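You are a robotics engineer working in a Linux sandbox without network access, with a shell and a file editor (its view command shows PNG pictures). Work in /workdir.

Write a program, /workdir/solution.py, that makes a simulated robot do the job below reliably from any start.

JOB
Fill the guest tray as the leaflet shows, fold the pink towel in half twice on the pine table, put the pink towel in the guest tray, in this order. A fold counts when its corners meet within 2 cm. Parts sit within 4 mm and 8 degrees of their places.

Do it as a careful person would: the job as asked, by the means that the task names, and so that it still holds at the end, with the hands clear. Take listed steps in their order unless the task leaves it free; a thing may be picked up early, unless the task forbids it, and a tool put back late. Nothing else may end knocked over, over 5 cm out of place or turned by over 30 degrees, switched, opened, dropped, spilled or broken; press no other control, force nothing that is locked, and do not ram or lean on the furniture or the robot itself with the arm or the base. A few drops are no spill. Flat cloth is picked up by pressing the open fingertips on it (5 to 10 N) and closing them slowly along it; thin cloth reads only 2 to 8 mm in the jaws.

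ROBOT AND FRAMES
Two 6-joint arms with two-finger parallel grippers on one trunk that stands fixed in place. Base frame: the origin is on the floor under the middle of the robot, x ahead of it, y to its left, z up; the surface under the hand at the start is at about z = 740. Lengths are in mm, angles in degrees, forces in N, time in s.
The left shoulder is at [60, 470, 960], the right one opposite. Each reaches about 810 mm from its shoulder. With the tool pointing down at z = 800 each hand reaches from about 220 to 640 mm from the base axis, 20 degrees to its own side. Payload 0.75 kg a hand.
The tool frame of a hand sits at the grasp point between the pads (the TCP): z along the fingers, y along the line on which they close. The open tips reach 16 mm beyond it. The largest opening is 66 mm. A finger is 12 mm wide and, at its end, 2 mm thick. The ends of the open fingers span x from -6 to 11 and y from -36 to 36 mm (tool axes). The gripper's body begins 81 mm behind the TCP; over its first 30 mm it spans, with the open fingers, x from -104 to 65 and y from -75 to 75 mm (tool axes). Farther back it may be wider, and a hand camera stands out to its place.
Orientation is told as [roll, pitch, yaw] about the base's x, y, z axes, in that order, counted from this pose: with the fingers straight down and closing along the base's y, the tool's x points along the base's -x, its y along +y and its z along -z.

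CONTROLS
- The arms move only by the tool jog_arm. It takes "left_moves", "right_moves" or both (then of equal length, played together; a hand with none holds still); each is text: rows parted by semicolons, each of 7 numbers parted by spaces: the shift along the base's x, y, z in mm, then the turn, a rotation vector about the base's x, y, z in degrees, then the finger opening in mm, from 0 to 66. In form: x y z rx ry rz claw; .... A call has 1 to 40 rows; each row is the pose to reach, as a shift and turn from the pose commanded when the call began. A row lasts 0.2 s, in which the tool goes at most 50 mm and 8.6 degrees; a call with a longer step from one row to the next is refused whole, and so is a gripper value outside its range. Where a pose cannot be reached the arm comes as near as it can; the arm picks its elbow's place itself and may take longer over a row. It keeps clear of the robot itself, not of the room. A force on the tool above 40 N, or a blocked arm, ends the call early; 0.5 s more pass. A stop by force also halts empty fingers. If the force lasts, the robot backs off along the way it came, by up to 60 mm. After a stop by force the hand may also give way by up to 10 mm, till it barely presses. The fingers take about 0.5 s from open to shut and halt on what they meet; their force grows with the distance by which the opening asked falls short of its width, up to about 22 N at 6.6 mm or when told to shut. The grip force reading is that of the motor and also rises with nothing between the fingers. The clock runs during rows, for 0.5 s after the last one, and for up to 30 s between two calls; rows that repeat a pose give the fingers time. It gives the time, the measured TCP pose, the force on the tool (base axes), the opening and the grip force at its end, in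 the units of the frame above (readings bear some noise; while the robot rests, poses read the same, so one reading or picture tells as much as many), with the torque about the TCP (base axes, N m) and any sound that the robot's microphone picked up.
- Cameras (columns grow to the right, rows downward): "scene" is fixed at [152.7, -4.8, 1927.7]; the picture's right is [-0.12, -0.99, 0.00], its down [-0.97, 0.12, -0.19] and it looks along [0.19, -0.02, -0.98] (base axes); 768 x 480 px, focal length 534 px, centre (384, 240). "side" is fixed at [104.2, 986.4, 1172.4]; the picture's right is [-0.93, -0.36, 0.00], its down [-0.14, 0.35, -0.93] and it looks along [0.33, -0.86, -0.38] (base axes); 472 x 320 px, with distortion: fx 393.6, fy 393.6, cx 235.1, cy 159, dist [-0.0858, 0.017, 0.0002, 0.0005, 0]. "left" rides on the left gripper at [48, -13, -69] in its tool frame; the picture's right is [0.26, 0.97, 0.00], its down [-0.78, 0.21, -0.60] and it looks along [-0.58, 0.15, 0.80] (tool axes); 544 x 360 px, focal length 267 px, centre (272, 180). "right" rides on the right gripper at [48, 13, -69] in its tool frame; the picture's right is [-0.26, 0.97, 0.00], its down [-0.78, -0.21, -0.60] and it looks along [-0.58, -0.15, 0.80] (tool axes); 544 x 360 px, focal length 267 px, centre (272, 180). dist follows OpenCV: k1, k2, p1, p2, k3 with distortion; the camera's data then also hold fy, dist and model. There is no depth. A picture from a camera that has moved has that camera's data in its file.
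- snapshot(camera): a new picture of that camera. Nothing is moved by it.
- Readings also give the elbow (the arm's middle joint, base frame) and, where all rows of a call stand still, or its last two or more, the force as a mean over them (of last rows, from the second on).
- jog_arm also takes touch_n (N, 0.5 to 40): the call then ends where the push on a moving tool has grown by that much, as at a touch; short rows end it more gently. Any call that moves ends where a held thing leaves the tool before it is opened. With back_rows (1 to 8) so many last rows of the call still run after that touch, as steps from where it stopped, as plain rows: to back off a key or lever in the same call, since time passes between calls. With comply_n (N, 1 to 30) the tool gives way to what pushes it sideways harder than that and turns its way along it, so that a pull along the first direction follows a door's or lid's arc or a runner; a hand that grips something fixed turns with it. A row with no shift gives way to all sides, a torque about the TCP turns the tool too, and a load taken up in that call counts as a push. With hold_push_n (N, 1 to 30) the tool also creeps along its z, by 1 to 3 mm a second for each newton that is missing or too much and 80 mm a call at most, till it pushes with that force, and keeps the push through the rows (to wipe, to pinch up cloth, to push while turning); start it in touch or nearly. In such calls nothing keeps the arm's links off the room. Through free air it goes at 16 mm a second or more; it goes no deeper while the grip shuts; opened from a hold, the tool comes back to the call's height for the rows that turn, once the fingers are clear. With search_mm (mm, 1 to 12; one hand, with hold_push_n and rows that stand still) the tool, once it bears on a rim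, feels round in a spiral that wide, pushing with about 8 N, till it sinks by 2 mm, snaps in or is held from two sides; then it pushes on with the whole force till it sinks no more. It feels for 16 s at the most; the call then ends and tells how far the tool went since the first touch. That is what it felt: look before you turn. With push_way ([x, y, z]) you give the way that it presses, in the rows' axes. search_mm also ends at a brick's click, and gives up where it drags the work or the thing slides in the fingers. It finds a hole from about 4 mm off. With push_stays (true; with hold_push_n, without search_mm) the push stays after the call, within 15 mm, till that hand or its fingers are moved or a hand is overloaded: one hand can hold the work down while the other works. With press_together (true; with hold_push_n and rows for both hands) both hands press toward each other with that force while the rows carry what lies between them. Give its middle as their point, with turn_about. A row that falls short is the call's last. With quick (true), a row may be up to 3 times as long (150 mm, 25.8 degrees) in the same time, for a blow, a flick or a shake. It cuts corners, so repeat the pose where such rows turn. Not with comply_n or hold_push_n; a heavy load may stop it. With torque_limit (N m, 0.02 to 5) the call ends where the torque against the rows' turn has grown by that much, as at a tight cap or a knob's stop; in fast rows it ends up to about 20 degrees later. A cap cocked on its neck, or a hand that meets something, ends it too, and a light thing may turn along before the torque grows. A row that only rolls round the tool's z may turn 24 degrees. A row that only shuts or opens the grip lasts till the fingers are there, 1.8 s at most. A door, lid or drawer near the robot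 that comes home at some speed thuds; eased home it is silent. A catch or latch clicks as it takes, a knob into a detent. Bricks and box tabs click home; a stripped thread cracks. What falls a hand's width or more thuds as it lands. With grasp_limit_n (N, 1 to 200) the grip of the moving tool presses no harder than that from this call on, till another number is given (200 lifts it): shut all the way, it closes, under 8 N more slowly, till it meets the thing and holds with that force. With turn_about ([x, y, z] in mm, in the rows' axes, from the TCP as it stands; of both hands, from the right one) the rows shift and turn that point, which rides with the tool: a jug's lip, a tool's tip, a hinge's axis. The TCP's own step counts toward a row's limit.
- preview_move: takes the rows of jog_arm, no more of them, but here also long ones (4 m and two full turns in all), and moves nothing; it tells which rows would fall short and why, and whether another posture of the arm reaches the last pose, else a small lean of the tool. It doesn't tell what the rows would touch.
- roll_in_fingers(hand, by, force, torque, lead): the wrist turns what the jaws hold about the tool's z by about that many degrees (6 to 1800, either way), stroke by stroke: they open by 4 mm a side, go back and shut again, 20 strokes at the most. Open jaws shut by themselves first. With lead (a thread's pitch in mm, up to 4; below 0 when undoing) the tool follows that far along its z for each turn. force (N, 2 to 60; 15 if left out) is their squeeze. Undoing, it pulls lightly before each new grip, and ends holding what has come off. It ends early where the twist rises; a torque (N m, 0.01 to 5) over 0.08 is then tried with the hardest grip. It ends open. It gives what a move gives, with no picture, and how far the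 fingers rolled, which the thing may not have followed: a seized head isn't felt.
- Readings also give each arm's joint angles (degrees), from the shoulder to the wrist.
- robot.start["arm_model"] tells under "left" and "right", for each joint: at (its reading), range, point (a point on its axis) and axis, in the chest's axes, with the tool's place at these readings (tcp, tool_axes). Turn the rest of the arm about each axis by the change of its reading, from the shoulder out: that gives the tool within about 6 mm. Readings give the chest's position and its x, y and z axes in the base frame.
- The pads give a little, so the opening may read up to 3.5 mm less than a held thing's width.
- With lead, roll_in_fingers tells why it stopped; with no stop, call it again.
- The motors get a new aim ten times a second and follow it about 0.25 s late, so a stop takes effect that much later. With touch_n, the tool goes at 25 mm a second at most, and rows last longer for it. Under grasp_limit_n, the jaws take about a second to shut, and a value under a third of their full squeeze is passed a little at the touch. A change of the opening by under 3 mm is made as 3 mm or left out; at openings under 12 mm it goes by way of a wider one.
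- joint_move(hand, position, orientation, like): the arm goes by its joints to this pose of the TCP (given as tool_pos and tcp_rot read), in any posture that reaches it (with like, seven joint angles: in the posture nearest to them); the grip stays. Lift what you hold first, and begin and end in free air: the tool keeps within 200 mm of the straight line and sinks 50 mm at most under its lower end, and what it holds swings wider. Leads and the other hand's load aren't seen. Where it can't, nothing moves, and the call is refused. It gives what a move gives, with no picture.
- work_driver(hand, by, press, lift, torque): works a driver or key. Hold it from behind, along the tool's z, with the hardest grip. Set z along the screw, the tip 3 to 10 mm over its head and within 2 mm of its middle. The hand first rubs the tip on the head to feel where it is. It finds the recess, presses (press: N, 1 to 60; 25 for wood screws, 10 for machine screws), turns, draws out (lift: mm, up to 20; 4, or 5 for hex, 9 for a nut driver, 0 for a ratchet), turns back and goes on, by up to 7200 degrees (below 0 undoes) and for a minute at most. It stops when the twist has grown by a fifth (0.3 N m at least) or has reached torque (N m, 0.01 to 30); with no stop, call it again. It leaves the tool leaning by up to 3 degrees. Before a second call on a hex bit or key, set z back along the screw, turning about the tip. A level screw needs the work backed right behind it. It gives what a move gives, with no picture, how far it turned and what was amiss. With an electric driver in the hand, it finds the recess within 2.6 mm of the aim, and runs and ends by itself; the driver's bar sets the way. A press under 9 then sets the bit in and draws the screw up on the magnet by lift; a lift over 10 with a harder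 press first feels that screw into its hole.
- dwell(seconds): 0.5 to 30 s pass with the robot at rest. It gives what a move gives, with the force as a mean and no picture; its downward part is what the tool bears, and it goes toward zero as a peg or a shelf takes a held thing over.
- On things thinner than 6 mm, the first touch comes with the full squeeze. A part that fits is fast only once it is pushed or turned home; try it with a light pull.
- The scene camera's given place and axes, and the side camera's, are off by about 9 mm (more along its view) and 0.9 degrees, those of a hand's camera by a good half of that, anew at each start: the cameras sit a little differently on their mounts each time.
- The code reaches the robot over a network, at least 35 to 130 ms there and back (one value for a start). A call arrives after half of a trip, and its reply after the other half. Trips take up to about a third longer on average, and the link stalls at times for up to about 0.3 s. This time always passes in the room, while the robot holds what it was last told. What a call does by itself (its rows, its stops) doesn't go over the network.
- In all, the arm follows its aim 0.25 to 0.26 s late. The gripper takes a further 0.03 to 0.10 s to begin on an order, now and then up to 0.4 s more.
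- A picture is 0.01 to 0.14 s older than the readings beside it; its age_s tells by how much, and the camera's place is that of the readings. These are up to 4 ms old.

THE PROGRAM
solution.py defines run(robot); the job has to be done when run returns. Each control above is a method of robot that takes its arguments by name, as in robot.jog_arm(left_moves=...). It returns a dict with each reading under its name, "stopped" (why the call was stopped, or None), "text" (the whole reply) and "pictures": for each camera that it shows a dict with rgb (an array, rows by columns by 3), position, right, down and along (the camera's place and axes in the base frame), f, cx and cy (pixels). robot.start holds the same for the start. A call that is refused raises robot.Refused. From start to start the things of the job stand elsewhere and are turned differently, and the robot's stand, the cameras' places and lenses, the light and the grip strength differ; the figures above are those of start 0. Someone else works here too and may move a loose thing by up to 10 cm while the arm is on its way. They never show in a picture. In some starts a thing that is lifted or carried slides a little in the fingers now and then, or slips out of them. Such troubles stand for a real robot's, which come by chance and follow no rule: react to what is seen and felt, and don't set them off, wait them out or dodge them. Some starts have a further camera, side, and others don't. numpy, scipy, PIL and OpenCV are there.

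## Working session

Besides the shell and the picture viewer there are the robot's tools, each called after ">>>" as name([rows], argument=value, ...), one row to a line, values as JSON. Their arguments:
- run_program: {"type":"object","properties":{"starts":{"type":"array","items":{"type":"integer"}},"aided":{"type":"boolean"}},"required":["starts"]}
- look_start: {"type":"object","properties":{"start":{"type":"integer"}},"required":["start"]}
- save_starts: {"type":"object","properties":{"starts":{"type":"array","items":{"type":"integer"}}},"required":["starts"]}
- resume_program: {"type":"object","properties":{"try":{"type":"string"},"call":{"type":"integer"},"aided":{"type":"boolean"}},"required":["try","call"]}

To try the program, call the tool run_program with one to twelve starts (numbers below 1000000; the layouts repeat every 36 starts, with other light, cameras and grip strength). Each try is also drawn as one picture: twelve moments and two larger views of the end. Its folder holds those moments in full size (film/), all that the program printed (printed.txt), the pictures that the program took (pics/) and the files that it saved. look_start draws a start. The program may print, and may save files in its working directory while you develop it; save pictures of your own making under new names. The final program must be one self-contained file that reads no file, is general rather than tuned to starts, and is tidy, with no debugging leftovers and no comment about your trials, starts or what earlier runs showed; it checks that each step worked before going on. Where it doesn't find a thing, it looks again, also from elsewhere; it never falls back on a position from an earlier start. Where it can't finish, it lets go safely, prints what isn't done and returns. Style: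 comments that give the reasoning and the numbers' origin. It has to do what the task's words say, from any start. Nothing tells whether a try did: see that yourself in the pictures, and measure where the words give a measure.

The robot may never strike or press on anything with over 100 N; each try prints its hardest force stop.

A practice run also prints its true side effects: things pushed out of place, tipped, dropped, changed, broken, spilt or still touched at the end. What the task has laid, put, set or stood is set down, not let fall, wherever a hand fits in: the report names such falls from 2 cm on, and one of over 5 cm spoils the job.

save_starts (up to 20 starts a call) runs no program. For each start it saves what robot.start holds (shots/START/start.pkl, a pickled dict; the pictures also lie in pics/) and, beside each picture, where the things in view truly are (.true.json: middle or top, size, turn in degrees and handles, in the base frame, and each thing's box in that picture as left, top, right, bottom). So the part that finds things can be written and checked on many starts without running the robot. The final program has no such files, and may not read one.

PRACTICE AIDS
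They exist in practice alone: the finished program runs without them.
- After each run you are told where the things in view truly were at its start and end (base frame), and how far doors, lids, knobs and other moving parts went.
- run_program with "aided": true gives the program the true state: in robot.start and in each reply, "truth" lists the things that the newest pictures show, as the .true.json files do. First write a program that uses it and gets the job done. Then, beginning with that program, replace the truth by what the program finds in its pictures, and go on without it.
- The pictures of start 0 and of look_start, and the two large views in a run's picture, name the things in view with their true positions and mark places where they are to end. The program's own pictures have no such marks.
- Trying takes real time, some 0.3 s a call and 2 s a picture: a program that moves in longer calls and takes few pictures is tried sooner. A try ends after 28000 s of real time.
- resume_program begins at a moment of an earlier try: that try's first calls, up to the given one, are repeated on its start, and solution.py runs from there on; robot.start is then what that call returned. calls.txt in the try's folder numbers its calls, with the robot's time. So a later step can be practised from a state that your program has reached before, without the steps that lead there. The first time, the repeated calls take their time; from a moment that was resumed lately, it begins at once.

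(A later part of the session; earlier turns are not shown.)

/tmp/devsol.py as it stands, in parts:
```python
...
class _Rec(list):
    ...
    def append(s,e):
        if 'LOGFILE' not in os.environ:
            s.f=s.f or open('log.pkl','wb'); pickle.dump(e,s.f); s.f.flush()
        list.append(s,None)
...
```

```bash
cd /workdir; cat src/70_towel.py | sed -n 1,330p
```

```text
# --------------------------------------------------------------------------
# Spreading, folding and stowing the towel
# --------------------------------------------------------------------------

TIPS = np.array([2.5, 0.0, TIP])         # the middle between the fingertips, in tool axes
# The towel is strung out along this x, from where it hangs to where the left hand ends.
STRING_X, HANG_Y, STRING_END = 390.0, -10.0, 480.0
# How far inside a tip or an edge the inner finger pins the cloth. Less slips out.
STRIP_DEPTH, EDGE_DEPTH, TIP_DEPTH = 36.0, 38.0, 40.0
# How far along an edge from its corner one layer is held, the strip, and the packet. Held nearer
# to its middle, the cloth hangs straighter, but its corners droop and are tucked in.
BESIDE, STRIP_ASIDE, ASIDE = 20.0, 40.0, 43.0
# A pinched edge unrolls when it is let go. These are the aims that make its corner fall on the one below, by
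# measurement: how far inside that one and to its left for each hand in the first fold, and inside it in the second.
FIRST_AIM, SECOND_AIM = {"left": (33, 1), "right": (30, -6)}, 27
# How far the second fold's arch bows aside. Less turns a corner in, and more pleats the top layer.
SWAY = 38.0
# The pinch of the packet, told for one corner of the outer fingertip: how far inside the edge and how high it
# is, the opening, and the tool's lean, tilt and yaw. An edge clings to the tip that pushes it, and pushed along
# the table it would crumple. So the tip goes the way of a page being turned, toward the waiting inner finger.
PAGE_PUSH = [(depth, 1, OPEN, 24, 0, 8) for depth in (-20, -20, -20, -20, -20, -13, -6, 0, 5, 9, 9)]
# The lowest layer lies only on the very end of the tip. Tilting about the one corner puts the other 6 mm over it.
PAGE_TURN = [(11, 10, 60, 20, 0, 10), (14, 20, 55, 15, 0, 12), (19, 28, 50, 12, 3, 14), (25, 32, 45, 10, 10, 16),
             (29, 33, 42, 10, 18, 16), (31, 34, 40, 10, 26, 16), (32, 34, 38, 10, 35, 14), (32, 34, 35, 10, 35, 7),
             (32, 34, 30, 10, 35, 0), (33, 34, 22, 10, 35, 0), *((34, 34, opening, 10, 35, 0) for opening in (14, 5, 0, 0))]
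PAGE_BACK = [(*row, 10, 35, 0) for row in ((33, 35, 10), (30, 35, 22), (24, 33, 36), (15, 28, 48), (7, 24, 56))]
HANG_LEAN = 28
MEET = 20.0                              # the job's measure for a fold


def tips(hand):
    return hand.place + hand.axes @ TIPS


def over(spot, axes, height, opening=0.0):
    """The pose with the fingertips round a spot, the lower one so high over the table."""
    lowest = (np.vstack([finger_section(side, opening, 0) for side in (-1, 1)]) @ axes[2]).min()
    return at_height(spot - axes @ TIPS, TABLE_Z + height - lowest), axes


def leant(axes, inward, lean):
    """These tool axes, with the fingers pointing so much more inward."""
    return rot_vec(lean * np.cross(inward, UP)) @ axes


def page_pose(edge, inward, row):
    """The pose for a row of the packet's pinch, at an edge that lies so."""
    depth, height, opening, lean, tilt, yaw = row
    axes = rot_z(yaw) @ leant(tool_axes(heading(inward) - 90, tilt, 180), inward, lean)
    corner = edge + depth * inward + 5 * np.cross(inward, UP) + (height + 0.7) * UP
    return corner - axes @ finger_section(1, opening, 0)[2], axes, opening


def page_held(edge, inward, further, higher, lean=HANG_LEAN):
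    """The pose that holds the packet's end so much further in and higher up than it was pinched."""
    depth, height, opening, _, tilt, yaw = PAGE_TURN[-1]
    return page_pose(edge, inward, (depth + further, height + higher, opening, lean, tilt, yaw))


class Spoilt(Failed):
    """A fold has come out badly, and only spreading the towel again helps."""


class Stance:
    """Where a hand holds cloth, with the jaws closing along `inward`. The fingers
    point that way by one of the `leans`, the first if possible. With flip = -1
    the cloth has been turned over, so that the fingers have changed sides."""

    def __init__(self, spot, inward, leans, flip=1, opening=0.0, height=0.0):
        self.spot, self.inward, self.leans, self.flip = spot, inward, leans, flip
        self.opening, self.height = opening, height

    def axes(self, way, tilt, lean):
        return leant(tool_axes(heading(self.inward) + 90 * way * self.flip, tilt), self.inward, lean)


class Folder:
    """The towel begins as a heap, in which no corner can be told. But the lowest
    point of a hanging cloth is a corner, and the lowest point when it hangs by
    a corner is the opposite one. From those two it is spread, then folded."""

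    def __init__(self, table):
        self.table, self.rig, self.world = table, table.rig, table.world
        self.folds = 0                       # 3 once it has been laid in the tray
        self.centre = None                   # of the towel, as last seen lying
        # The folds cover three corners: the two at the strip's right end, and the upper one at its left end,
        # which is kept as its distance from the lower one along the end.
        self.lowest, self.second, self.skew = None, None, 0.0
        self.rounds = self.mishaps = 0       # the latter counts failed rounds in a row

    @property
    def home(self):
        """Where the near right corner is to lie: within both hands' reach, and clear of the tray."""
        return np.array([320.0, max(-8, self.table.tray.corners()[:, 1].max() + 80), TABLE_Z])

    # ---- holding cloth

    def strain(self, hand, pose, opening, heights):
        """How hard a pose is on the wrist; infinite if it is out of reach or something is in the way."""
        # The robot keeps its hands off its own platform, which ends at x = 250.
        if not (hand.can_reach(*pose) and hand.can_reach(*raised(pose, 40))) or (pose[0] - 60 * pose[1][:, 2])[0] < 256:
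            return np.inf
        if self.table.clearance(gripper_points(hand, opening), raised(pose, 1), heights) < 0:
            return np.inf
        q = hand.joints(*pose) - hand.zero
        return 0.03 * abs(q[5]) + 0.5 * np.maximum([abs(q[5]) - 145, 50 - q[2], 25 - q[4], abs(q[3]) - 80], 0).sum()

    def choose(self, hand, *stances):
        """The cheapest tool axes for one hold through these stances, and their cost. A tilt
        about the closing line gains reach; it is the same in all, or the cloth would be wrung."""
        heights, best = self.table.heights(heap=0), (np.inf, None)
        for tilt, way in sorted(itertools.product(range(-44, 45, 4), (1, -1)), key=lambda pair: abs(pair[0])):
            cost, chosen = abs(tilt), []
            for stance in stances:
                if cost < best[0]:
                    options = [(abs(lean - stance.leans[0]), stance.axes(way, tilt, lean)) for lean in stance.leans]
                    more, axes = min(((more + self.strain(hand, over(stance.spot, axes, stance.height, stance.opening),
                                                          stance.opening, heights), axes) for more, axes in options),
                                     key=lambda pair: pair[0])
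                    cost, chosen = cost + more, chosen + [axes]
            if cost < best[0]:
                best = (cost, chosen)
        return best

    def plan(self, hand, *stances):
        cost, chosen = self.choose(hand, *stances)
        if cost == np.inf:
            raise Failed("the towel lies out of the %s hand's reach" % hand.name)
        log('  plan',hand.name,'cost %.0f'%cost,[(round(np.degrees(np.arcsin(a[:,2]@s.inward))),np.int32(hand.joints(*over(s.spot,a,0))).tolist()) for a,s in zip(chosen,stances)])
        return chosen

    def pinch(self, holds, depth, opening, force=7.0, under=0.0):
        """The inner finger pins the cloth so deep inside an edge, while the outer one
        sweeps over the table and lifts the edge against it. Each hand's hold is
        the edge, the way inward, and the tool's axes. Layers so thick `under` it are left lying."""
        rig = self.rig
        rows = {hand: [(*over(edge + (depth - abs(axes[:, 1] @ inward) * width / 2) * inward, axes, 1 + under, width), width)
                       for width in np.linspace(opening, 0, 9)] for hand, (edge, inward, axes) in holds.items()}
        self.table.travel({hand: (*raised(poses[0], 45), poses[0][2]) for hand, poses in rows.items()}, 20)
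        for hand, poses in rows.items():
            rig.approach(hand, raised(poses[0], 3))
        # Five rows give the push time to find the table, whose height is known to 3 mm.
        rig.play({hand: poses[:1] * 4 + poses + poses[-1:] for hand, poses in rows.items()}, False,
                 hold_push_n=force, push_way=[0, 0, -1])
        rig.expect({})
        if any(hand.opening for hand in rows):
            rig.grip({hand: 0 for hand in rows}, 3)
        log('  closed',[(h.width,round((tips(h)-e)@u),round(tips(h)[2]-740)) for h,(e,u,s) in holds.items()])
        for hand in rows:
            rig.jump(hand, *raised(hand.pose(), 30))
        self.check(*rows)

    def check(self, *hands):
        """One layer reads 2.2 mm or more in the jaws."""
        if self.rig.stopped:
            raise Failed(self.rig.stopped)
        for hand in hands:
            if hand.width < 1.0:
                raise Failed("the %s hand has lost the towel" % hand.name)

    def haul(self, paths, step=28.0):
        self.rig.move(paths, step, free=False)
        self.check(*paths)
        self.rig.expect({hand: path[-1] for hand, path in paths.items()})

    def release(self, outward, brush=22):
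        """The pinch in reverse: the inner finger stays, and the cloth unrolls after the outer one."""
        self.rig.play({hand: [(at_height(hand.place + way * opening / 2, hand.place[2] + abs(hand.axes[2, 1]) * opening / 2),
                               hand.axes, opening) for opening in (11, 22, 33, 44)] for hand, way in outward.items()}, False)
        # On its way out, the inner finger brushes down a flap that has stayed upright.
        self.rig.move({hand: [(hand.place + brush * way + 2 * UP, hand.axes),
                              (hand.place + (brush + 8) * way + 60 * UP, hand.axes)] for hand, way in outward.items()}, 15, free=False)

    def inspect(self, goals):
        """Measure each hand's corner from close by, with the wrist as it will be at work. Returns the views."""
        self.table.travel({hand: (*self.table.look_pose(hand, corner.place + 30 * corner.inward, axes, 190), OPEN)
                           for hand, (corner, axes) in goals.items()}, 20)
        views = {hand: self.world.look(hand.name) for hand in goals}
        for hand, (corner, _) in goals.items():
            was=corner.place #D
            corner.fit(views[hand], 20)
            edges = corner.fit(views[hand], 8)
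            log('  inspect',hand.name,edges,corner.place-was,cerr(corner))
            if edges < (1 if self.mishaps else 2):
                raise Failed("a corner of the towel is not where it was")
        return views

    def stack(self, hand, corner, axes=DOWN):
        """The corners that show in a stack of them, the top one first."""
        return corner.layers(self.inspect({hand: (corner, axes)})[hand])

    def demand(self, corners, within):
        """Make sure that these corners meet. If they do not, the towel is to be spread out anew."""
        seen(self,corners)
        if gap(corners) > within:
            raise Spoilt("its corners lie %.0f mm apart" % gap(corners))

    # ---- spreading

    def take_tip(self, hand, shape, ways, under=0.0):
        """Pinch the outline's farthest point in the first of these ways that the hand
        can reach. Returns whether there was one."""
        for way in ways:
            tip, inward = shape.tip(toward(way))
            cost, chosen = self.choose(hand, Stance(tip + 10 * inward, inward, (5, 10, 15, 20), opening=56))
            if cost < np.inf:
                log('  take',hand.name,tip,heading(inward),'cost %.0f'%cost)
                self.pinch({hand: (tip, inward, chosen[0])}, TIP_DEPTH, 56, under=under)
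                return True
        return False

    def take_ridge(self, hand):
        """Press both fingers on the cloth, well inside its outline, and shut them evenly.
        A sweep from the edge would drag the tray along. Returns whether a place was in reach."""
        low = self.table.heights(heap=0, margin=20) < TABLE_Z + BOARD_Z
        inside = CELL * ndimage.distance_transform_edt(self.table.towel & low)
        for least, turn in itertools.product((0.9, 0.5), 50 * self.rounds + np.arange(0, 180, 45)):
            spots = GROUND[inside > least * inside.max()]
            for spot in spots[np.argsort(np.linalg.norm(spots - hand.shoulder, axis=1))[:1]]:
                cost, chosen = self.choose(hand, Stance(spot, toward(turn), (0,), opening=OPEN, height=BOARD_Z + 2))
                if cost < np.inf:
                    log('  ridge',spot,turn)
                    pose = over(spot, chosen[0], HEAP_HEIGHT, OPEN)
                    self.table.travel({hand: (*pose, OPEN)}, 20)
                    # The push finds the cloth at 16 mm/s or more, which takes up to 20 rows.
                    openings = [OPEN] * 21 + [*np.linspace(OPEN, 0, 12)]
                    for _ in range(4):    # the robot breaks off where a rising fold falls back
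                        self.rig.play({hand: [(*pose, opening) for opening in openings]}, False,
                                      hold_push_n=8, push_way=[0, 0, -1])
                        if not self.rig.stopped:
                            break
                        pose, openings = hand.pose(), np.linspace(hand.width, 0, 9)
                    self.rig.jump(hand, *raised(hand.pose(), 30))
                    self.check(hand)
                    return True
        return False

    def fetch(self, shape):
        """What lies on the tray, or out of the left hand's reach, the right one brings to the middle of the table."""
        right = self.rig.right
        if not (not self.on_tray(shape) and self.take_tip(right, shape, range(90, 450, 45))
                or self.take_ridge(right) or self.take_tip(right, shape, range(90, 450, 45))):
            raise Failed("the towel lies out of reach")
        # It is lifted clear of the bottles before it goes sideways.
        self.haul({right: [raised(right.pose(), 200), over(right.place, tool_axes(right.bearing(right.place), 25), 480)]})
        self.put_down(right, np.array([STRING_X, 110, TABLE_Z]))

    def on_tray(self, shape):
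        inside = (shape.outline - self.table.tray.place) @ self.table.tray.pose()[1]
        return (np.abs(inside[:, :2]) < TRAY_HALF - 20).all(1).any()

    def put_down(self, hand, spot):
        axes = tool_axes(hand.bearing(spot), 30)
        self.rig.move({hand: [over(spot, axes, height) for height in (max(tips(hand)[2] - TABLE_Z, 50), 50)]}, 28, free=False)
        self.rig.grip({hand: 40}, 2)
        self.rig.move({hand: [raised(hand.pose(), 70)]}, 20)

    def string_out(self):
        """Let the towel hang from the left hand, and lay it down as a rope along y."""
        left = self.rig.left
        top, end = np.array([STRING_X, HANG_Y, TABLE_Z + DIAGONAL + 35]), np.array([STRING_X, STRING_END, TABLE_Z + 25])
        hanging, upright = tool_axes(left.bearing(top), 20), tool_axes(0)
        self.haul({left: [raised(left.pose(), 150), (top, hanging)]}, 35)
        self.rig.robot.dwell(seconds=1)
        self.haul({left: [(top - 25 * UP, hanging), (top + 330 * LEFT - 400 * UP, upright), (end, upright)]})

    def take_diagonal(self, shape):
        """Get two opposite corners into the hands. Returns how much cloth is between them."""
        left, right = self.rig.hands
        # After a failed round it lies along y. Taken by its ends again, it would keep the same tangle.
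        first = 180 + (35, -20, 0, 20, -35)[self.rounds % 5] if self.rounds else 125
        # Folded, it is taken by its top corner alone.
        folded, self.folds = self.folds, 0
        first, under = {1: (135, LAYER), 2: (225, 3 * LAYER)}.get(folded, (first, 0))
        if self.on_tray(shape) or not self.take_tip(left, shape, first + np.arange(0, 360, 30), under):
            self.fetch(shape)
            raise Failed("the towel had to be fetched")
        for _ in range(4):
            self.string_out()
            shape = Shape(self.world.look("scene"))
            length = norm((shape.tip(-LEFT)[0] - tips(left))[:2])
            show(self.table,'strung %.0f'%length)
            if length > DIAGONAL - TIP_DEPTH - 25:
                if not self.take_tip(right, shape, [-90]):
                    break
                return length - TIP_DEPTH
            self.release({left: LEFT})
            if not self.take_tip(left, shape, [-90]):
                break
        raise Failed("no two opposite corners of the towel were found")

    def pair(self, axes, x, height, span):
        """A pose for each hand, so far apart along y, over the towel's place."""
        middle = self.home[1] + LENGTH / 2
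        return {hand: over(np.array([x, middle + hand.side * span / 2, 0]), axes[hand], height) for hand in self.rig.hands}

    def haul_pair(self, axes, *legs):
        poses = [self.pair(axes, *leg) for leg in legs]
        self.haul({hand: [pose[hand] for pose in poses] for hand in self.rig.hands})

    def swing_pair(self, axes, *rows):
        poses = [self.pair(axes, *row) for row in rows]
        self.rig.play({hand: [pose[hand] for pose in poses] for hand in self.rig.hands}, False, quick=True)
        self.check(*self.rig.hands)

    def lay_out(self, axes, span, *legs):
        """Let the towel hang between the hands, just clear of the table, then sweep it away from the
        robot and go on through these (x, height). At 325 mm/s the lower edge trails; slowly, it tucks under."""
        if tips(self.rig.left)[2] < TABLE_Z + 200:
            self.haul_pair(axes, (410, 200, span - 20))
        self.haul_pair(axes, (340, 335, span - 15), (260, 330, span), (255, 290, span))
        self.rig.robot.dwell(seconds=1)
        self.swing_pair(axes, *((x, height, span) for x, height in ((320, 245), (385, 200), (440, 165), (475, 142), (495, 130))))
        self.haul_pair(axes, *((x, height, span) for x, height in legs))

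    def lay_triangles(self, span):
        """Laid down by its diagonal, the towel is two triangles, one partly on the other. Returns
        the upper one's apex, and the hand whose corner shares a short edge with that."""
        rig, (left, right) = self.rig, self.rig.hands
        axes = {left: tool_axes(0, 5), right: tool_axes(0, 20)}
        for slack in (90, 200):
            # Slack and a shake let both triangles drop; taut, they would stay rolled up.
            self.haul_pair(axes, (420, 250, span - 110), (410, 380 + slack / 3, span - slack))
            shake = ([(60, -40)] * 2 + [(-50, 30)] * 2) * 2 + [(0, 0)]
            self.swing_pair(axes, *((410 + x, 380 + slack / 3 + z, span - slack) for x, z in shake))
            self.lay_out(axes, span - 10, (515, 80), (530, 35))
            shape = Shape(self.world.look("scene"))
            apexes = {hand: shape.tip(toward(180 - 35 * hand.side))[0] for hand in rig.hands}
```

```bash
cd /workdir; cat src/70_towel.py | sed -n 330,630p; cat src/80_run.py
```

```text
            apexes = {hand: shape.tip(toward(180 - 35 * hand.side))[0] for hand in rig.hands}
            show(self.table,'triangle')
            for hand in shape.uppermost(apexes):
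                edges = np.array([at_height(tips(other), TABLE_Z) - apexes[hand] for other in (self.partner(hand), hand)])
                apex = Corner(apexes[hand], unit(edges), LAYER)
                if shape.has(apex, 20) and (np.abs(np.linalg.norm(edges, axis=1) - [LENGTH - 45, WIDTH - 50]) < [60, 100]).all():
                    return apex, hand
        raise Failed("the towel has not opened")

    def partner(self, hand):
        return self.rig.right if hand is self.rig.left else self.rig.left

    def spread(self, shape):
        """Get a long edge into the hands, and lay the towel out by it."""
        apex, taker = self.lay_triangles(self.take_diagonal(shape))
        keeper = self.partner(taker)
        edge, inward = apex.beside(0, BESIDE + 2)
        end = Stance(self.home + [200, LENGTH / 2 + taker.side * (LENGTH / 2 - 21), 0], level([-1, -taker.side, 0]),
                     (6, 12, 0), -1, height=25)
        taking, laying = self.plan(taker, Stance(edge + 10 * inward, inward, (4, 8, 12), opening=56), end)
        self.haul({taker: [over(tips(taker), taker.axes, 12)]})
        self.release({taker: taker.side * LEFT})
        self.pinch({taker: (edge, inward, taking)}, TIP_DEPTH, 56)
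        self.lay_out({taker: laying, keeper: keeper.axes}, LENGTH - 60, (510, 70), (520, 25))
        self.release({taker: -end.inward, keeper: keeper.side * LEFT})

    # ---- folding

    def home_corners(self):
        """The two near corners as they are meant to lie."""
        return {self.rig.right: Corner(self.home, [LEFT, AHEAD], LAYER),
                self.rig.left: Corner(self.home + LENGTH * LEFT, [AHEAD, -LEFT], LAYER)}

    @staticmethod
    def near_edge(hand, corner):
        """Where a hand holds the near edge beside its corner, and the way into the cloth there."""
        return corner.beside(0 if hand.side < 0 else 1, BESIDE)

    def landing(self, hand, corner):
        """Where a hand lets go of a corner, so that it falls on this one."""
        edge, inward = self.near_edge(hand, corner)
        inside, leftward = FIRST_AIM[hand.name]
        return Stance(edge + inside * inward + leftward * LEFT, inward, (-15, -10), height=16)

    def first_stances(self, hand, corner):
        edge, inward = self.near_edge(hand, corner)
        return Stance(edge + 14 * inward, inward, (5, 9), opening=48), self.landing(hand, self.home_corners()[hand])

    def first_fold(self, held):
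        """Pick the towel up by the corners of a long edge, lay half of it down, and bring
        those corners back onto the other two. That makes a strip along y."""
        rig = self.rig
        plans = {hand: self.plan(hand, *self.first_stances(hand, corner)) for hand, corner in held.items()}
        seen = {hand: corner.place for hand, corner in held.items()}
        self.inspect({hand: (corner, plans[hand][0]) for hand, corner in held.items()})
        self.pinch({hand: (*self.near_edge(hand, corner), plans[hand][0]) for hand, corner in held.items()}, EDGE_DEPTH, 48)
        axes, span = {hand: plans[hand][1] for hand in rig.hands}, norm(tips(rig.left) - tips(rig.right)) - 10
        for _ in range(3):
            self.lay_out(axes, span, (495, 100))
            shape, lower = Shape(self.world.look("scene")), self.home_corners()
            flat = [shape.has(corner, 45) or shape.hides(corner) for corner in lower.values()]
            show(self.table,'half %s %s'%(flat,[(c.place,round(c.gap),cerr(c)) for c in lower.values()]))
            if all(flat) and self.long_edge(lower):
                break
        else:
            raise Failed("the towel does not hang flat")
        for hand in rig.hands:    # the scene camera errs here as it did at the corners now held
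            lower[hand].place = lower[hand].place + held[hand].place - seen[hand]
        # The hands stop short, where the lower corners still show, since those may have been dragged.
        self.haul({hand: [over(self.landing(hand, corner).spot + short * AHEAD, axes[hand], height)
                          for short, height in ((90, 92), (60, 66), (35, 38))] for hand, corner in lower.items()}, 20)
        found = {hand: corner.fit(self.world.look(hand.name), 16, (44, 80) if hand is rig.left else (80, 44))
                 for hand, corner in lower.items()}
        log('  hover',list(found.values()),[cerr(c) for c in lower.values()],'len %.0f %.0f'%(gap([c.place for c in lower.values()]),gap([c.place for c in held.values()])))
        for hand, corner in lower.items():
            # A side edge may lie outside the picture. But the lower corners are as far apart as the upper ones were.
            along = corner.place - lower[self.partner(hand)].place
            if found[hand] < found[self.partner(hand)]:
                corner.place = corner.place + (gap([other.place for other in held.values()]) - norm(along)) * unit(along)
                log('  rehover',cerr(corner))
        ends = {hand: self.landing(hand, corner) for hand, corner in lower.items()}
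        self.haul({hand: [over(end.spot, axes[hand], end.height + more) for more in (10, 0)] for hand, end in ends.items()}, 12)
        log('  landed',[(np.round(h.place-over(e.spot,axes[h],e.height)[0],1).tolist(),h.width) for h,e in ends.items()]); show(self.table,'landed')
        self.release({hand: -end.inward for hand, end in ends.items()})
        self.lowest = lower[rig.right]

    def turn_over(self, hand, goal):
        """Swing the held end of the strip through an arch, a little lower than half the strip is long.
        The arch bows toward the strip's folded side; on a straight way, that side would be turned in."""
        start, path = tips(hand), []
        for t in np.linspace(0, 1, 15)[1:]:
            done = (1 - np.cos(np.pi * t)) / 4 + t / 2
            spot = start + done * (goal[0] + goal[1] @ TIPS - start) + SWAY * np.sin(np.pi * t) * AHEAD
            path.append(over(spot, hand.between(hand.pose(), goal, done)[1], 150 * np.sin(np.pi * t) + 20 + 16 * t))
        self.rig.play({hand: path}, False)
        self.check(hand)

    def second_fold(self, corners):
        """The left end goes onto the right one. Only the left hand reaches both."""
        left, right = self.rig.hands
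        self.second = self.stack(right, corners[0])[0]
        self.demand([self.lowest.place, self.second], MEET)
        self.table.park(right)

        def stances(middle):
            # The inner layer has the shorter way round the fold and comes out 15 mm longer. Each end gets half of that.
            (edge, inward), (along, back) = corners[3].beside(0, STRIP_ASIDE), self.lowest.edges[::-1]
            return (Stance(edge + 10 * inward, inward, (14,), opening=44),
                    Stance(middle + (STRIP_ASIDE - 4 - self.skew / 2) * along + SECOND_AIM * back, back,
                           (15, 10, 5, 0, -5, -10), -1, height=20))

        taking, laying = self.plan(left, *stances(corners[0].place))
        middle = self.stack(left, corners[0], laying).mean(0)
        ends = self.stack(left, corners[3], taking)
        self.skew = (ends[0] - ends[3]) @ corners[3].edges[0]
        self.demand(ends, MEET)
        source, target = stances(middle)
        taking, laying = self.plan(left, source, target)
        self.pinch({left: (*corners[3].beside(0, STRIP_ASIDE), taking)}, STRIP_DEPTH, STRIP_DEPTH + 14, 5)
        self.turn_over(left, over(target.spot, laying, 0))
        self.haul({left: [over(target.spot, laying, target.height)]}, 8)
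        log('  landed',left.place-over(target.spot,laying,target.height)[0],left.width)
        self.release({left: -target.inward}, 28)

    # ---- stowing

    def open_end(self):
        """Where the packet is taken, and the way into it, turned as far as the wrist needs. The edge
        that the finger meets is the rounded rim, half a layer outside the fitted one."""
        edge, heights = self.lowest.place + ASIDE * self.lowest.edges[1] - LAYER / 2 * LEFT, self.table.heights(heap=0)
        for angle in min(heading(self.lowest.edges[0]), 95) - np.arange(0, 16, 3):
            poses = [page_pose(edge, toward(angle), row) for row in (PAGE_PUSH[0], PAGE_TURN[1])]
            if all(self.strain(self.rig.right, pose[:2], pose[2], heights) < np.inf for pose in poses):
                return edge, toward(angle)
        raise Spoilt("it lies out of the right hand's reach")

    def take_packet(self):
        """Get all four layers of the open end between the right hand's fingers, and let the packet hang."""
        rig, right = self.rig, self.rig.right
        edge, inward = self.open_end()
        push = [page_pose(edge, inward, row) for row in PAGE_PUSH]
        self.table.travel({right: (*raised(push[0], 45), OPEN)}, 20)
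        rig.approach(right, raised(push[0], 3))
        # The tip has to meet the lowest layer, 6 mm thick, so it is pressed on the table.
        rig.play({right: push}, False, hold_push_n=3, push_way=[0, 0, -1])
        edge = edge + (right.place[2] - push[-1][0][2] + 1) * UP
        log('  pushed rim %.0f dz %.1f'%(rim(edge,inward),edge[2]-740))
        rig.play({right: [page_pose(edge, inward, row) for row in PAGE_TURN]}, False)
        stage(self,'closed')
        self.check(right)
        self.haul({right: [page_held(edge, inward, 25, 56, 14)]}, 20)
        # With the end lifted, the table shows where it lay, unless a layer has stayed there.
        view = self.world.look("right")
        below = [edge + depth * inward + aside * np.cross(inward, UP) + LAYER * UP
                 for depth in (25, 30, 35) for aside in range(-20, 6, 5)]
        stayed = sample(view.likeness("pink"), view.project(below)).mean()
        log('  lifted',right.width,'stayed %.2f'%stayed,'MISS'*bool(missed()),stack())
        # Four layers read 8 to 9 mm, and more if one is doubled back.
        if stayed > 0.35 or right.width > 9.7:
            self.haul({right: [page_held(edge, inward, 0, 0, 10)]}, 12)
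            self.turn_down(edge, inward)
            raise Spoilt("its layers did not come evenly between the fingers")
        self.haul({right: [page_held(edge, inward, 100, 228)]}, 22)

    def turn_down(self, edge, inward):
        """Let the held end fall back after the outer finger, and draw the hand off."""
        right = self.rig.right
        self.rig.play({right: [page_pose(edge, inward, row) for row in PAGE_BACK]}, False)
        self.rig.move({right: [(right.place - back * inward + up * UP, right.axes) for back, up in ((18, 6), (30, 60))]},
                      12, free=False)

    def lay_packet(self, edge, inward):
        """Lay the hanging packet down briskly, fold first, so that its open end comes to lie at this edge."""
        right = self.rig.right
        # Held off its middle, it hangs askew. So the sweep begins further to the right.
        aside = 20 * np.cross(inward, UP)
        # The hand draws back as fast as it sinks, and drags the packet a little. Slack would rise in a hump.
        sweep = [page_held(edge + share * aside, inward, further, higher) for further, higher, share
                 in ((185, 223, 1), (140, 163, 1), (95, 118, 0.7), (65, 83, 0.4), (45, 58, 0.2))]
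        self.haul({right: sweep[:1]}, 22)
        self.rig.robot.dwell(seconds=1)
        stage(self,'hang')
        self.rig.play({right: sweep[1:]}, False, quick=True)
        self.haul({right: [page_held(edge, inward, 5, 20, 16), page_held(edge, inward, 0, 0, 10)]}, 20)
        stage(self,'laid')
        self.turn_down(edge, inward)

    def stow(self, shape, corner):
        """Take the packet by its open end, which locks the corners together, and lay it along the bay."""
        if shape.creased(TABLE_Z + 4 * LAYER):
            raise Spoilt("a corner is turned back")
        shown = self.stack(self.rig.right, corner)
        # The third layer's corner is hidden; it lies some 6 mm further out than the top one.
        third = shown[0] + self.skew * corner.edges[1] - 6 * corner.edges[0]
        self.demand([self.lowest.place, self.second, third, *shown], MEET)
        self.take_packet()
        place, axes = self.table.tray.pose()
        # The end falls 4 mm beyond its aim.
        self.lay_packet(place + axes @ (TOWEL_BAY[0] + [4 - LENGTH / 4, WIDTH / 4 - 2 - ASIDE, 1]), level(axes[:, 0]))

    # ---- judging, and the next step

    @staticmethod
    def long_edge(corners):
        one, other = corners.values()
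        return bool(one and other) and abs(norm(one.place - other.place) - LENGTH) < 28

    @staticmethod
    def measures(shape, corners, length, width):
        """Whether the towel lies as a rectangle of this size along y and x, with all four corners."""
        if None in corners:
            return False
        sides = [norm(corners[k].place - corners[k - 1].place) for k in range(4)]
        log('  sides',np.int32(sides),'area %.2f'%(shape.area/length/width))
        return (max(abs(sides[0] - length), abs(sides[2] - length) - 15, abs(sides[1] - width), abs(sides[3] - width)) < 22
                and 0.93 < shape.area / (length * width) < 1.2)

    def check_stowed(self, shape):
        """It has to lie within the bay's walls, with its corners together."""
        place, axes = self.table.tray.pose()
        inside = ((shape.outline - place) @ axes - TOWEL_BAY[0])[:, :2]
        log('  inside',inside.min(0),inside.max(0),'area %.2f'%(shape.area / (LENGTH * WIDTH / 4)))
        if ((np.abs(inside) > TOWEL_BAY[1] + 12).any() or not 0.9 < shape.area / (LENGTH * WIDTH / 4) < 1.4
                or shape.creased(TABLE_Z + POCKET_Z + 4 * LAYER)):
            raise Spoilt("it does not lie flat in the tray")
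        near = inside[(inside @ [-1, 1]).argmax()]
        corner = Corner(place + axes @ (TOWEL_BAY[0] + [*near, 0]), [level(axes[:, 0]), level(-axes[:, 1])], 4 * LAYER)
        self.demand(self.stack(self.rig.right, corner, tool_axes(heading(axes[:, 0]))), MEET)

    def step(self, shape):
        """Do what comes next for the towel as it lies. Returns whether the work is done."""
        left, right = self.rig.hands
        corners = shape.corners(LAYER * 2 ** min(self.folds, 2))
        show(self.table,'STEP folds %d area %.2f %s'%(self.folds,shape.area/LENGTH/WIDTH,[c and round(c.gap) for c in corners]))
        if self.mishaps > 2:                 # as it lies, it is no use trying again
            corners = [None] * 4
        near = {right: corners[0], left: corners[3]}
        if self.folds == 3 and self.mishaps <= 2:
            self.check_stowed(shape)
            return True
        if self.folds == 2 and self.measures(shape, corners, LENGTH / 2 + 8, WIDTH / 2 + 8):
            checkpoint('fold2_%d'%self.rounds,self)
            self.stow(shape, corners[0])
            self.folds = 3
        elif self.folds == 1 and self.measures(shape, corners, LENGTH, WIDTH / 2 + 4):
            checkpoint('fold1_%d'%self.rounds,self)
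            self.second_fold(corners)
            self.folds = 2
        elif (shape.area > 0.7 * LENGTH * WIDTH and self.long_edge(near)
              and all(self.choose(hand, *self.first_stances(hand, corner))[0] < np.inf for hand, corner in near.items())):
            checkpoint('flat_%d'%self.rounds,self)
            self.folds = 0
            self.first_fold(near)
            self.folds = 1
        else:
            self.spread(shape)
        return False

    def recover(self):
        """After a mishap: lay down what is still held."""
        for hand in self.rig.hands:
            if hand.opening == 0 and hand.width < 1.0:
                self.rig.grip({hand: 40})
                self.rig.move({hand: [raised(hand.pose(), 50)]}, 20)
        holding = [hand for hand in self.rig.hands if hand.opening == 0]
        for hand in holding:
            if tips(hand)[2] > TABLE_Z + 70:
                self.put_down(hand, np.array([STRING_X + 30, 150 + 130 * hand.side, TABLE_Z]))
            else:
                self.rig.move({hand: [over(tips(hand), hand.axes, 8)]}, 10, free=False)
                self.release({hand: level(tips(hand) - self.centre)})

    def find(self):
        """The towel's shape as the scene camera shows it, or else a hand's."""
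        view = self.table.overview()
        self.table.follow(view, self.table.tray)
        for view in itertools.chain([view], self.table.tour()):
            with contextlib.suppress(Failed):
                return Shape(view)
        raise Failed("the towel is not to be seen")

    def work(self):
        trouble = "it does not come to lie as it should"
        for self.rounds in range(60):
            shape = self.find()
            self.centre = shape.outline.mean(0)
            try:
                if self.step(shape):
                    return
                self.mishaps = 0
            except Failed as failure:
                trouble, self.mishaps = str(failure), 3 if isinstance(failure, Spoilt) else (self.mishaps + 1) % 4
                log('FAILED',trouble)
                print("Going on with the towel: %s." % trouble)
                with contextlib.suppress(Failed):
                    self.recover()
        raise Failed("the towel is not %s: %s" % ("folded" if self.folds < 2 else "in the tray", trouble))


# --------------------------------------------------------------------------
# The job
# --------------------------------------------------------------------------

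def run(robot):
    table = Table(robot)
    filler, folder = Filler(table), Folder(table)
    nothing = "the tray is not filled, and the towel is neither folded nor in the tray"
    # The last step only looks, unless the towel has disturbed a part.
    for step, worker, undone in ((table.survey, filler, nothing), (filler.fill, filler, nothing),
                                 (folder.work, folder, "the towel does not lie folded in the tray"),
                                 (filler.fill, filler, "a part has left its place in the tray")):
        try:
            step()
        except Failed as failure:
            with contextlib.suppress(Failed):
                worker.recover()
                table.park()
            print("Not done: %s (%s)." % (undone, failure))
            return
    print("Done: the tray is filled, and the folded towel lies in it.")
```

```bash
cd /workdir; cat src/60_cloth.py; tail -25 runs/097_start366/calls.txt | cut -c1-260; ls runs/097_start366; ls runs/097_start366/pics | tail -40
```

```text
# --------------------------------------------------------------------------
# The towel in pictures
# --------------------------------------------------------------------------

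LENGTH, WIDTH, LAYER = 432.0, 272.0, 6.0     # of the towel, measured lying flat
DIAGONAL = np.hypot(LENGTH, WIDTH)
AHEAD, LEFT = np.eye(3)[:2]


def sharpness(shade):
    """How much steeper the shade changes than it does in a soft shadow."""
    return ndimage.gaussian_gradient_magnitude(shade, 1.5) - ndimage.gaussian_gradient_magnitude(shade, 5)


class Corner:
    """A corner of cloth that lies so thick, and the ways that its two edges run."""

    def __init__(self, place, edges, thickness):
        self.place, self.edges, self.thickness = place, np.array(edges), thickness

    @property
    def inward(self):
        return unit(self.edges.sum(0))

    def beside(self, edge, distance):
        """The point so far along one of its edges, and the way into the cloth there."""
        along, other = self.edges[edge], self.edges[1 - edge]
        return self.place + distance * along, unit(other - along * (along @ other))

    def edge_offsets(self, view, points, outward, reach):
        """How far outside each point the pink ends, and whether that is clear to see."""
        line = np.arange(-reach - 6, reach + 6.1, 0.5)
        # An edge shows its foot to an eye outside it, and else its top.
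        height = 1 if (view.pose()[0] - self.place) @ outward > 0 else self.thickness
        uv = view.project(points[:, None] + line[:, None] * outward + height * UP)
        pink = sample(view.likeness("pink"), uv)
        # The thin shadow along an edge is as dark as the robot, but not as wide.
        thin = 5 if view.hand else 2
        robot = grown(~grown(~grown(view.likeness("robot"), 1), thin), thin)
        bare = (1 - pink) * (sample(np.float32(robot), uv) < 0.5)
        pink, bare = (ndimage.uniform_filter1d(v * view.within(uv, 0), 10) for v in (pink, bare))
        fall = pink[:, :-10] * bare[:, 10:]
        weight = np.maximum(fall - 0.7 * fall.max(1, keepdims=True), 1e-9)
        return weight @ line[5:-5] / weight.sum(1), fall.max(1) > 0.4

    def fit(self, view, reach, lengths=(90, 90)):
        """Fit a line to so much of each edge, and move to where they cross. A curled
        tip is thus taken as if it lay flat. Returns how many edges were found."""
        lines, count = [], 0
        for edge, other, length in zip(self.edges, self.edges[::-1], lengths):
            outward = unit(edge * (edge @ other) - other)
            along = np.arange(10, length + 1, 2.0)
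            offsets, found = self.edge_offsets(view, self.place + along[:, None] * edge, outward, reach)
            terms, line = np.stack([np.ones(len(along)), along], 1), np.zeros(2)
            if found.sum() >= 8:
                line[0] = np.median(offsets[found])
                for noise in (6, 4, 2, 1.5, 1.5):
                    weights = found / (1 + ((offsets - terms @ line) / noise) ** 2)
                    # A short piece tells little of the slope, so that is drawn toward the old one.
                    line = np.linalg.solve(terms.T @ (weights[:, None] * terms) + np.diag([0, 400]),
                                           terms.T @ (weights * offsets))
                good = (found & (np.abs(offsets - terms @ line) < 2.5)).sum() >= max(8, 0.6 * found.sum())
                line, count = line * good, count + good
            lines.append((self.place + line[0] * outward, unit(edge + line[1] * outward)))
        (a, u), (b, v) = lines
        self.place, self.edges = a + u * np.cross(b - a, v)[2] / np.cross(u, v)[2], np.array([u, v])
        return count

    def layers(self, view):
        """The corners that show from above a stack: the top layer's first, then those of the outline."""
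        line = np.arange(-15, 55, 0.5)
        grid = self.place + line[:, None, None] * self.edges[0] + line[:, None] * self.edges[1]
        uv = view.project(grid + self.thickness * UP)
        shade, pink = sample(np.log(view.planes[1]), uv), sample(view.likeness("pink"), uv) > 0.5
        # The top layer ends at a step of shade that is twice as steep as the pile's grain.
        patches = blobs(~grown(~pink | (sharpness(shade) > 0.011), 3))
        if not patches:
            raise Failed("a corner of the towel is not where it was")
        top, cloth = grown(max(patches, key=lambda patch: patch[-50:, -50:].sum()), 6), grown(blobs(~grown(~pink, 3))[0], 3)
        return np.array([at_height(view.hit(uv[mask][(grid[mask] @ ([share, 1 - share] @ self.edges)).argmin()],
                                            self.place[2] + height * self.thickness), self.place[2])
                         for mask, share, height in ((top, 0.5, 1), (cloth, 0.3, 0.6), (cloth, 0.5, 0.6), (cloth, 0.7, 0.6))])


def gap(points):
    """The greatest distance between any two."""
    return max(norm(a - b) for a, b in itertools.combinations(points, 2))


class Shape:
    """The towel's outline in a picture of the scene camera, as points on the table."""

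    def __init__(self, view):
        self.view = view
        pink = np.uint8(cv2.resize(view.likeness("pink"), None, fx=3, fy=3) > 0.5)
        pink = cv2.morphologyEx(pink, cv2.MORPH_OPEN, np.ones((7, 7)))
        outlines = [view.hit((contour[:, 0] - 1) / 3, TABLE_Z + LAYER / 2) * [1, 1, 0] + TABLE_Z * UP
                    for contour in cv2.findContours(pink, cv2.RETR_EXTERNAL, cv2.CHAIN_APPROX_NONE)[0]]
        areas = [cv2.contourArea(np.float32(points[:, :2])) * (150 < points[:, 0].mean() < 950) for points in outlines]
        if max(areas, default=0) < 4000:
            raise Failed("the towel is not to be seen")
        self.outline, self.area = outlines[np.argmax(areas)], max(areas)

    def tip(self, way):
        """The outline's farthest point in a direction, and the way into the cloth from there."""
        reach = self.outline @ way
        k = reach.argmax()
        points = np.roll(self.outline, -k, axis=0)
        beyond = np.nonzero(np.linalg.norm(points - points[0], axis=1) > 45)[0]
        chord = level(points[beyond[0]] - points[beyond[-1]])
        inward = np.cross(UP, chord)
        inward *= -np.sign(inward @ way)
        near = np.vstack([points[:beyond[0]], points[beyond[-1]:]])
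        depth = near @ inward
        return near[depth < depth.min() + 3].mean(0), inward

    def seam(self, start, way):
        """How plainly the edge of one layer on another runs on from here, about that way."""
        shade, plainest = np.log(self.view.planes[1]), 0.0
        for turn in range(-20, 21, 2):
            line = start + 1.5 * LAYER * UP + np.arange(16, 86, 2)[:, None, None] * (rot_z(turn) @ way)
            across = np.arange(-12, 13)[:, None] * (rot_z(turn + 90) @ way)
            profile = np.median(sample(shade, self.view.project(line + across)), axis=0)
            plainest = max(plainest, np.abs(profile[4:-4] - (profile[:-8] + profile[8:]) / 2).max())
        return plainest

    def uppermost(self, apexes):
        """Of two overlapping triangles, the upper one's edge runs on from the notch
        between their apexes. Returns the keys of those that may be on top."""
        ends = np.array(list(apexes.values()))
        i, j = sorted(np.linalg.norm(self.outline - end, axis=1).argmin() for end in ends)
        arc = self.outline[i:j + 1] if j - i < len(self.outline) / 2 else np.vstack([self.outline[j:], self.outline[:i]])
        depths = np.abs(np.cross(arc - ends[0], unit(ends[1] - ends[0]))[:, 2])
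        if not 100 < norm(ends[1] - ends[0]) < 300 or depths.max() < 10:
            return list(apexes)
        notch = arc[depths.argmax()]
        log('  seams',[round(1000*self.seam(notch, unit(notch - a))) for a in apexes.values()])
        return [max(apexes, key=lambda key: self.seam(notch, unit(notch - apexes[key])))]

    def has(self, corner, reach=30):
        """Fit a corner that is known to within `reach`, and tell whether the cloth fills it."""
        corner.fit(self.view, reach)
        fitted = corner.fit(self.view, 12) == 2 and abs(corner.edges[0] @ corner.edges[1]) < 0.4
        # Blur and curl round a corner off by up to 10 mm; a dog-ear takes more.
        corner.gap = np.linalg.norm(self.outline - corner.place, axis=1).min() #D
        return fitted and np.linalg.norm(self.outline - corner.place, axis=1).min() < 13

    def creased(self, height):
        """Whether an edge or a hump runs across its top, which lies so high. The edges of a corner
        that is turned back cover 750 square millimetres or more; wrinkles cover 460 at most."""
        low, high = self.outline.min(0), self.outline.max(0)
        grid = np.stack(np.meshgrid(np.arange(low[0], high[0]), np.arange(low[1], high[1]), [height], indexing="ij"), -1)[:, :, 0]
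        uv = self.view.project(grid)
        pink = ndimage.binary_fill_holes(grown(sample(self.view.likeness("pink"), uv) > 0.5, 2))
        inner = ndimage.distance_transform_edt(np.pad(pink, 1))[1:-1, 1:-1] > 26
        log('  creased',sum(edge.sum() for edge in blobs(inner & (sharpness(sample(np.log(self.view.planes[1]), uv)) > 0.012), 30)))
        return sum(edge.sum() for edge in blobs(inner & (sharpness(sample(np.log(self.view.planes[1]), uv)) > 0.012), 30)) > 600

    def hides(self, corner):
        """Whether an arm is in the way of seeing this corner."""
        around = corner.place + np.array([15 * toward(angle) for angle in range(0, 360, 30)])
        return sample(self.view.likeness("robot"), self.view.project(around)).mean() > 0.25

    def corners(self, thickness):
        """The corners of the rectangle round it, each fitted to its own edges: near right,
        far right, far left and near left. One that the cloth does not fill is None."""
        box = cv2.boxPoints(cv2.minAreaRect(np.float32(self.outline[:, :2])))
        box = np.array([at_height(p, TABLE_Z) for p in sorted(box, key=lambda p: heading(p - box.mean(0)))])
        corners = [Corner(box[k], [unit(box[j] - box[k]) for j in (k - 1, (k + 1) % 4)], thickness) for k in range(4)]
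        return [corner if self.has(corner) else None for corner in corners]
434 640.0 s jog_arm
435 644.3 s jog_arm
436 644.4 s snapshot
437 649.1 s jog_arm
438 649.2 s snapshot
439 656.1 s jog_arm
440 657.7 s jog_arm
441 660.5 s jog_arm
442 664.1 s jog_arm
443 665.7 s jog_arm
444 665.9 s snapshot
445 668.5 s jog_arm
446 672.9 s jog_arm
447 674.5 s dwell
448 675.9 s jog_arm
449 677.5 s jog_arm
450 679.2 s jog_arm
451 681.2 s jog_arm
452 685.8 s jog_arm
453 686.7 s joint_move
454 686.8 s snapshot
455 690.6 s jog_arm
456 690.7 s snapshot
457 694.1 s jog_arm
458 694.2 s snapshot
calls.txt
film
film.png
pics
printed.txt
solution.py
391_scene.json
391_scene.png
402_scene.json
402_scene.png
414_scene.json
414_scene.png
431_scene.json
431_scene.png
433_right.json
433_right.png
434_left.json
434_left.png
446_scene.json
446_scene.png
452_scene.json
452_scene.png
454_right.json
454_right.png
455_left.json
455_left.png
460_scene.json
460_scene.png
462_right.json
462_right.png
465_left.json
465_left.png
467_left.json
467_left.png
478_scene.json
478_scene.png
480_right.json
480_right.png
486_right.json
486_right.png
497_scene.json
497_scene.png
499_right.json
499_right.png
501_scene.json
501_scene.png
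```

```bash
cd /workdir; cat > /tmp/m1.py <<'E'
import glob,os,cv2,numpy as np
rows=[]
tiles=[];tiles2=[]
for d in sorted(glob.glob('runs/097_*')):
    ps=sorted(glob.glob(d+'/pics/*.png'),key=lambda p:int(os.path.basename(p).split('_')[0]))
    names=[os.path.basename(p) for p in ps]
    sc=[i for i,n in enumerate(names) if 'scene' in n]
    # last two scenes: final look; stow check
    i=sc[-2]
    print(d,names[-6:])
    im=cv2.imread(ps[i]); 
    hsv=cv2.cvtColor(im,cv2.COLOR_BGR2HSV)
    t=cv2.resize(im[120:330,380:660],None,fx=1.7,fy=1.7,interpolation=cv2.INTER_CUBIC); cv2.putText(t,d[-3:],(5,20),0,0.7,(0,0,255),2); tiles.append(t)
    t=cv2.resize(cv2.imread(ps[i-1]),(476,315)); cv2.putText(t,d[-3:]+names[i-1],(5,20),0,0.7,(0,0,255),2); tiles2.append(t)
cv2.imwrite('/tmp/a.png',np.vstack([np.hstack(tiles[k:k+4]) for k in (0,4,8)]))
cv2.imwrite('/tmp/b.png',np.vstack([np.hstack(tiles2[k:k+4]) for k in (0,4,8)]))
E
python3 /tmp/m1.py; for d in $(ls -d runs/09[0-7]* | awk -F_ '!s[$1]++'); do echo $d $(ls -d ${d%%_*}_* | wc -l) $(stat -c %y $d/calls.txt | cut -c12-19) $(for e in ${d%%_*}_*; do tail -1 $e/calls.txt | cut -d' ' -f2; done | sort -n | tail -1); done; sed -n 1,110p src/30_vision.py
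```

```text
runs/097_start360 ['1357_scene.png', '1359_right.png', '1365_right.png', '1375_scene.png', '1377_right.png', '1379_scene.png']
runs/097_start363 ['575_scene.png', '577_right.png', '583_right.png', '593_scene.png', '595_right.png', '597_scene.png']
runs/097_start366 ['478_scene.png', '480_right.png', '486_right.png', '497_scene.png', '499_right.png', '501_scene.png']
runs/097_start369 ['1213_right.png', '1223_scene.png', '1225_right.png', '1227_scene.png', '1229_right.png', '1231_scene.png']
runs/097_start371 ['615_scene.png', '617_right.png', '623_right.png', '633_scene.png', '635_right.png', '637_scene.png']
runs/097_start374 ['512_scene.png', '514_right.png', '520_right.png', '531_scene.png', '533_right.png', '535_scene.png']
runs/097_start377 ['810_scene.png', '812_right.png', '818_right.png', '828_scene.png', '830_right.png', '832_scene.png']
runs/097_start380 ['1042_scene.png', '1044_right.png', '1050_right.png', '1060_scene.png', '1062_right.png', '1064_scene.png']
runs/097_start387 ['786_scene.png', '788_right.png', '794_right.png', '804_scene.png', '806_right.png', '808_scene.png']
runs/097_start390 ['478_scene.png', '480_right.png', '486_right.png', '497_scene.png', '499_right.png', '501_scene.png']
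runs/097_start393 ['533_scene.png', '535_right.png', '541_right.png', '552_scene.png', '554_right.png', '556_scene.png']
runs/097_start395 ['457_scene.png', '459_right.png', '465_right.png', '476_scene.png', '478_right.png', '480_scene.png']
runs/090_start192 1 00:00:00 611.1
runs/091_start192 1 00:00:00 612.5
runs/092_start192 1 00:00:00 612.6
runs/093_start192 1 00:00:00 612.0
runs/094_start192 1 00:00:00 612.2
runs/095_start192 1 00:00:00 612.3
runs/096_start217 12 00:00:00 1073.9
runs/097_start360 12 00:00:00 2698.3


# --------------------------------------------------------------------------
# Pictures
# --------------------------------------------------------------------------

def ramp(v, low, high):
    return np.clip((v - low) / (high - low), 0, 1)


def grown(mask, px):
    return cv2.dilate(mask.astype(np.uint8), cv2.getStructuringElement(cv2.MORPH_ELLIPSE, (2 * px + 1,) * 2)) > 0


def blobs(mask, least=1):
    """The mask's connected parts of at least so many pixels, largest first."""
    _, labels, stats, _ = cv2.connectedComponentsWithStats(mask.astype(np.uint8))
    areas = stats[1:, cv2.CC_STAT_AREA]
    return [labels == k + 1 for k in np.argsort(-areas)[:25] if areas[k] >= least]


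def sample(image, uv):
    return ndimage.map_coordinates(image, [uv[..., 1], uv[..., 0]], order=1, mode="nearest")


def compose(a, b):
    """The pose b, given in the frame a, in the frame that a is given in."""
    return a[0] + a[1] @ b[0], a[1] @ b[1]


def relative(a, b):
    """The pose b as seen from the pose a."""
    return a[1].T @ (b[0] - a[0]), a[1].T @ b[1]


def inverse(a):
    return -a[1].T @ a[0], a[1].T


def raised(pose, by):
    return pose[0] + by * UP, pose[1]


def given_pose(picture):
    axes = np.array([picture["right"], picture["down"], picture["along"]], float).T
    return np.array(picture["position"], float), Rotation.from_matrix(axes).as_matrix()


class Body:
    """A camera or a thing. Its pose is kept in the base frame or, while it
    has a holder, in that hand's tool frame."""

    def __init__(self, name, pose=None, holder=None):
        self.name, self.local, self.holder = name, pose, holder
        self.shape, self.solid = SHAPES.get(name), SOLIDS.get(name)
        self.handled = self.dropped = False

    @property
    def on_edge(self):
        return self.name in OBLONG and self.local is not None and not self.upright

    @property
    def pieces(self):
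        """On its edge, a thing shows all of its outline."""
        return [Piece(self.shape[0].colour, [self.solid])] if self.on_edge else self.shape

    def nudged(self, d):
        return self.local[0] + d[:3], rot_vec(d[3:]) @ self.local[1]

    def pose(self):
        return compose(self.holder.pose(), self.local) if self.holder else self.local

    @property
    def place(self):
        return self.pose()[0]

    @property
    def yaw(self):
        return heading(self.pose()[1][:, 0])

    @property
    def upright(self):
        return self.pose()[1][2, 2] > 0.8

    def corners(self):
        """The points of its solid, in the base frame."""
        p, axes = self.pose()
        return self.solid @ axes.T + p

    def stances(self):
        """The ways it may be turned. Of those that look alike, the one nearest
        to the last is taken, since a grasp may be planned on it."""
        last = self.yaw if self.local is not None and self.upright else 0
        if self.name == "guest tray":
            return [rot_z(yaw) for yaw in range(-45, 46, 3)]
        if self.name not in OBLONG:      # once touched, it may have toppled
            return [rot_z(last)] + [rot_z(yaw) @ rot_y(90) for yaw in range(0, 360 * self.handled, 12)]
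        # Once dropped, it may stand on a side or an end, or lean on something.
        tipped = [rot_vec(turn) for turn in ([90, 0, 0], [65, 0, 0], [42, 0, 0], [0, 90, 0])] * self.dropped
        return ([rot_z(last + yaw) for yaw in range(-90, 90, 10)]
                + [rot_z(yaw) @ axes for yaw in range(0, 360, 10) for axes in tipped])


class View:
    """One picture. Colours are taken as log ratios and counted from the
    wood's, which cancels the camera's cast, the light and the shadows."""

    def __init__(self, picture, camera):
        self.camera, self.hand = camera, camera.holder
        self.f = picture["f"]
```

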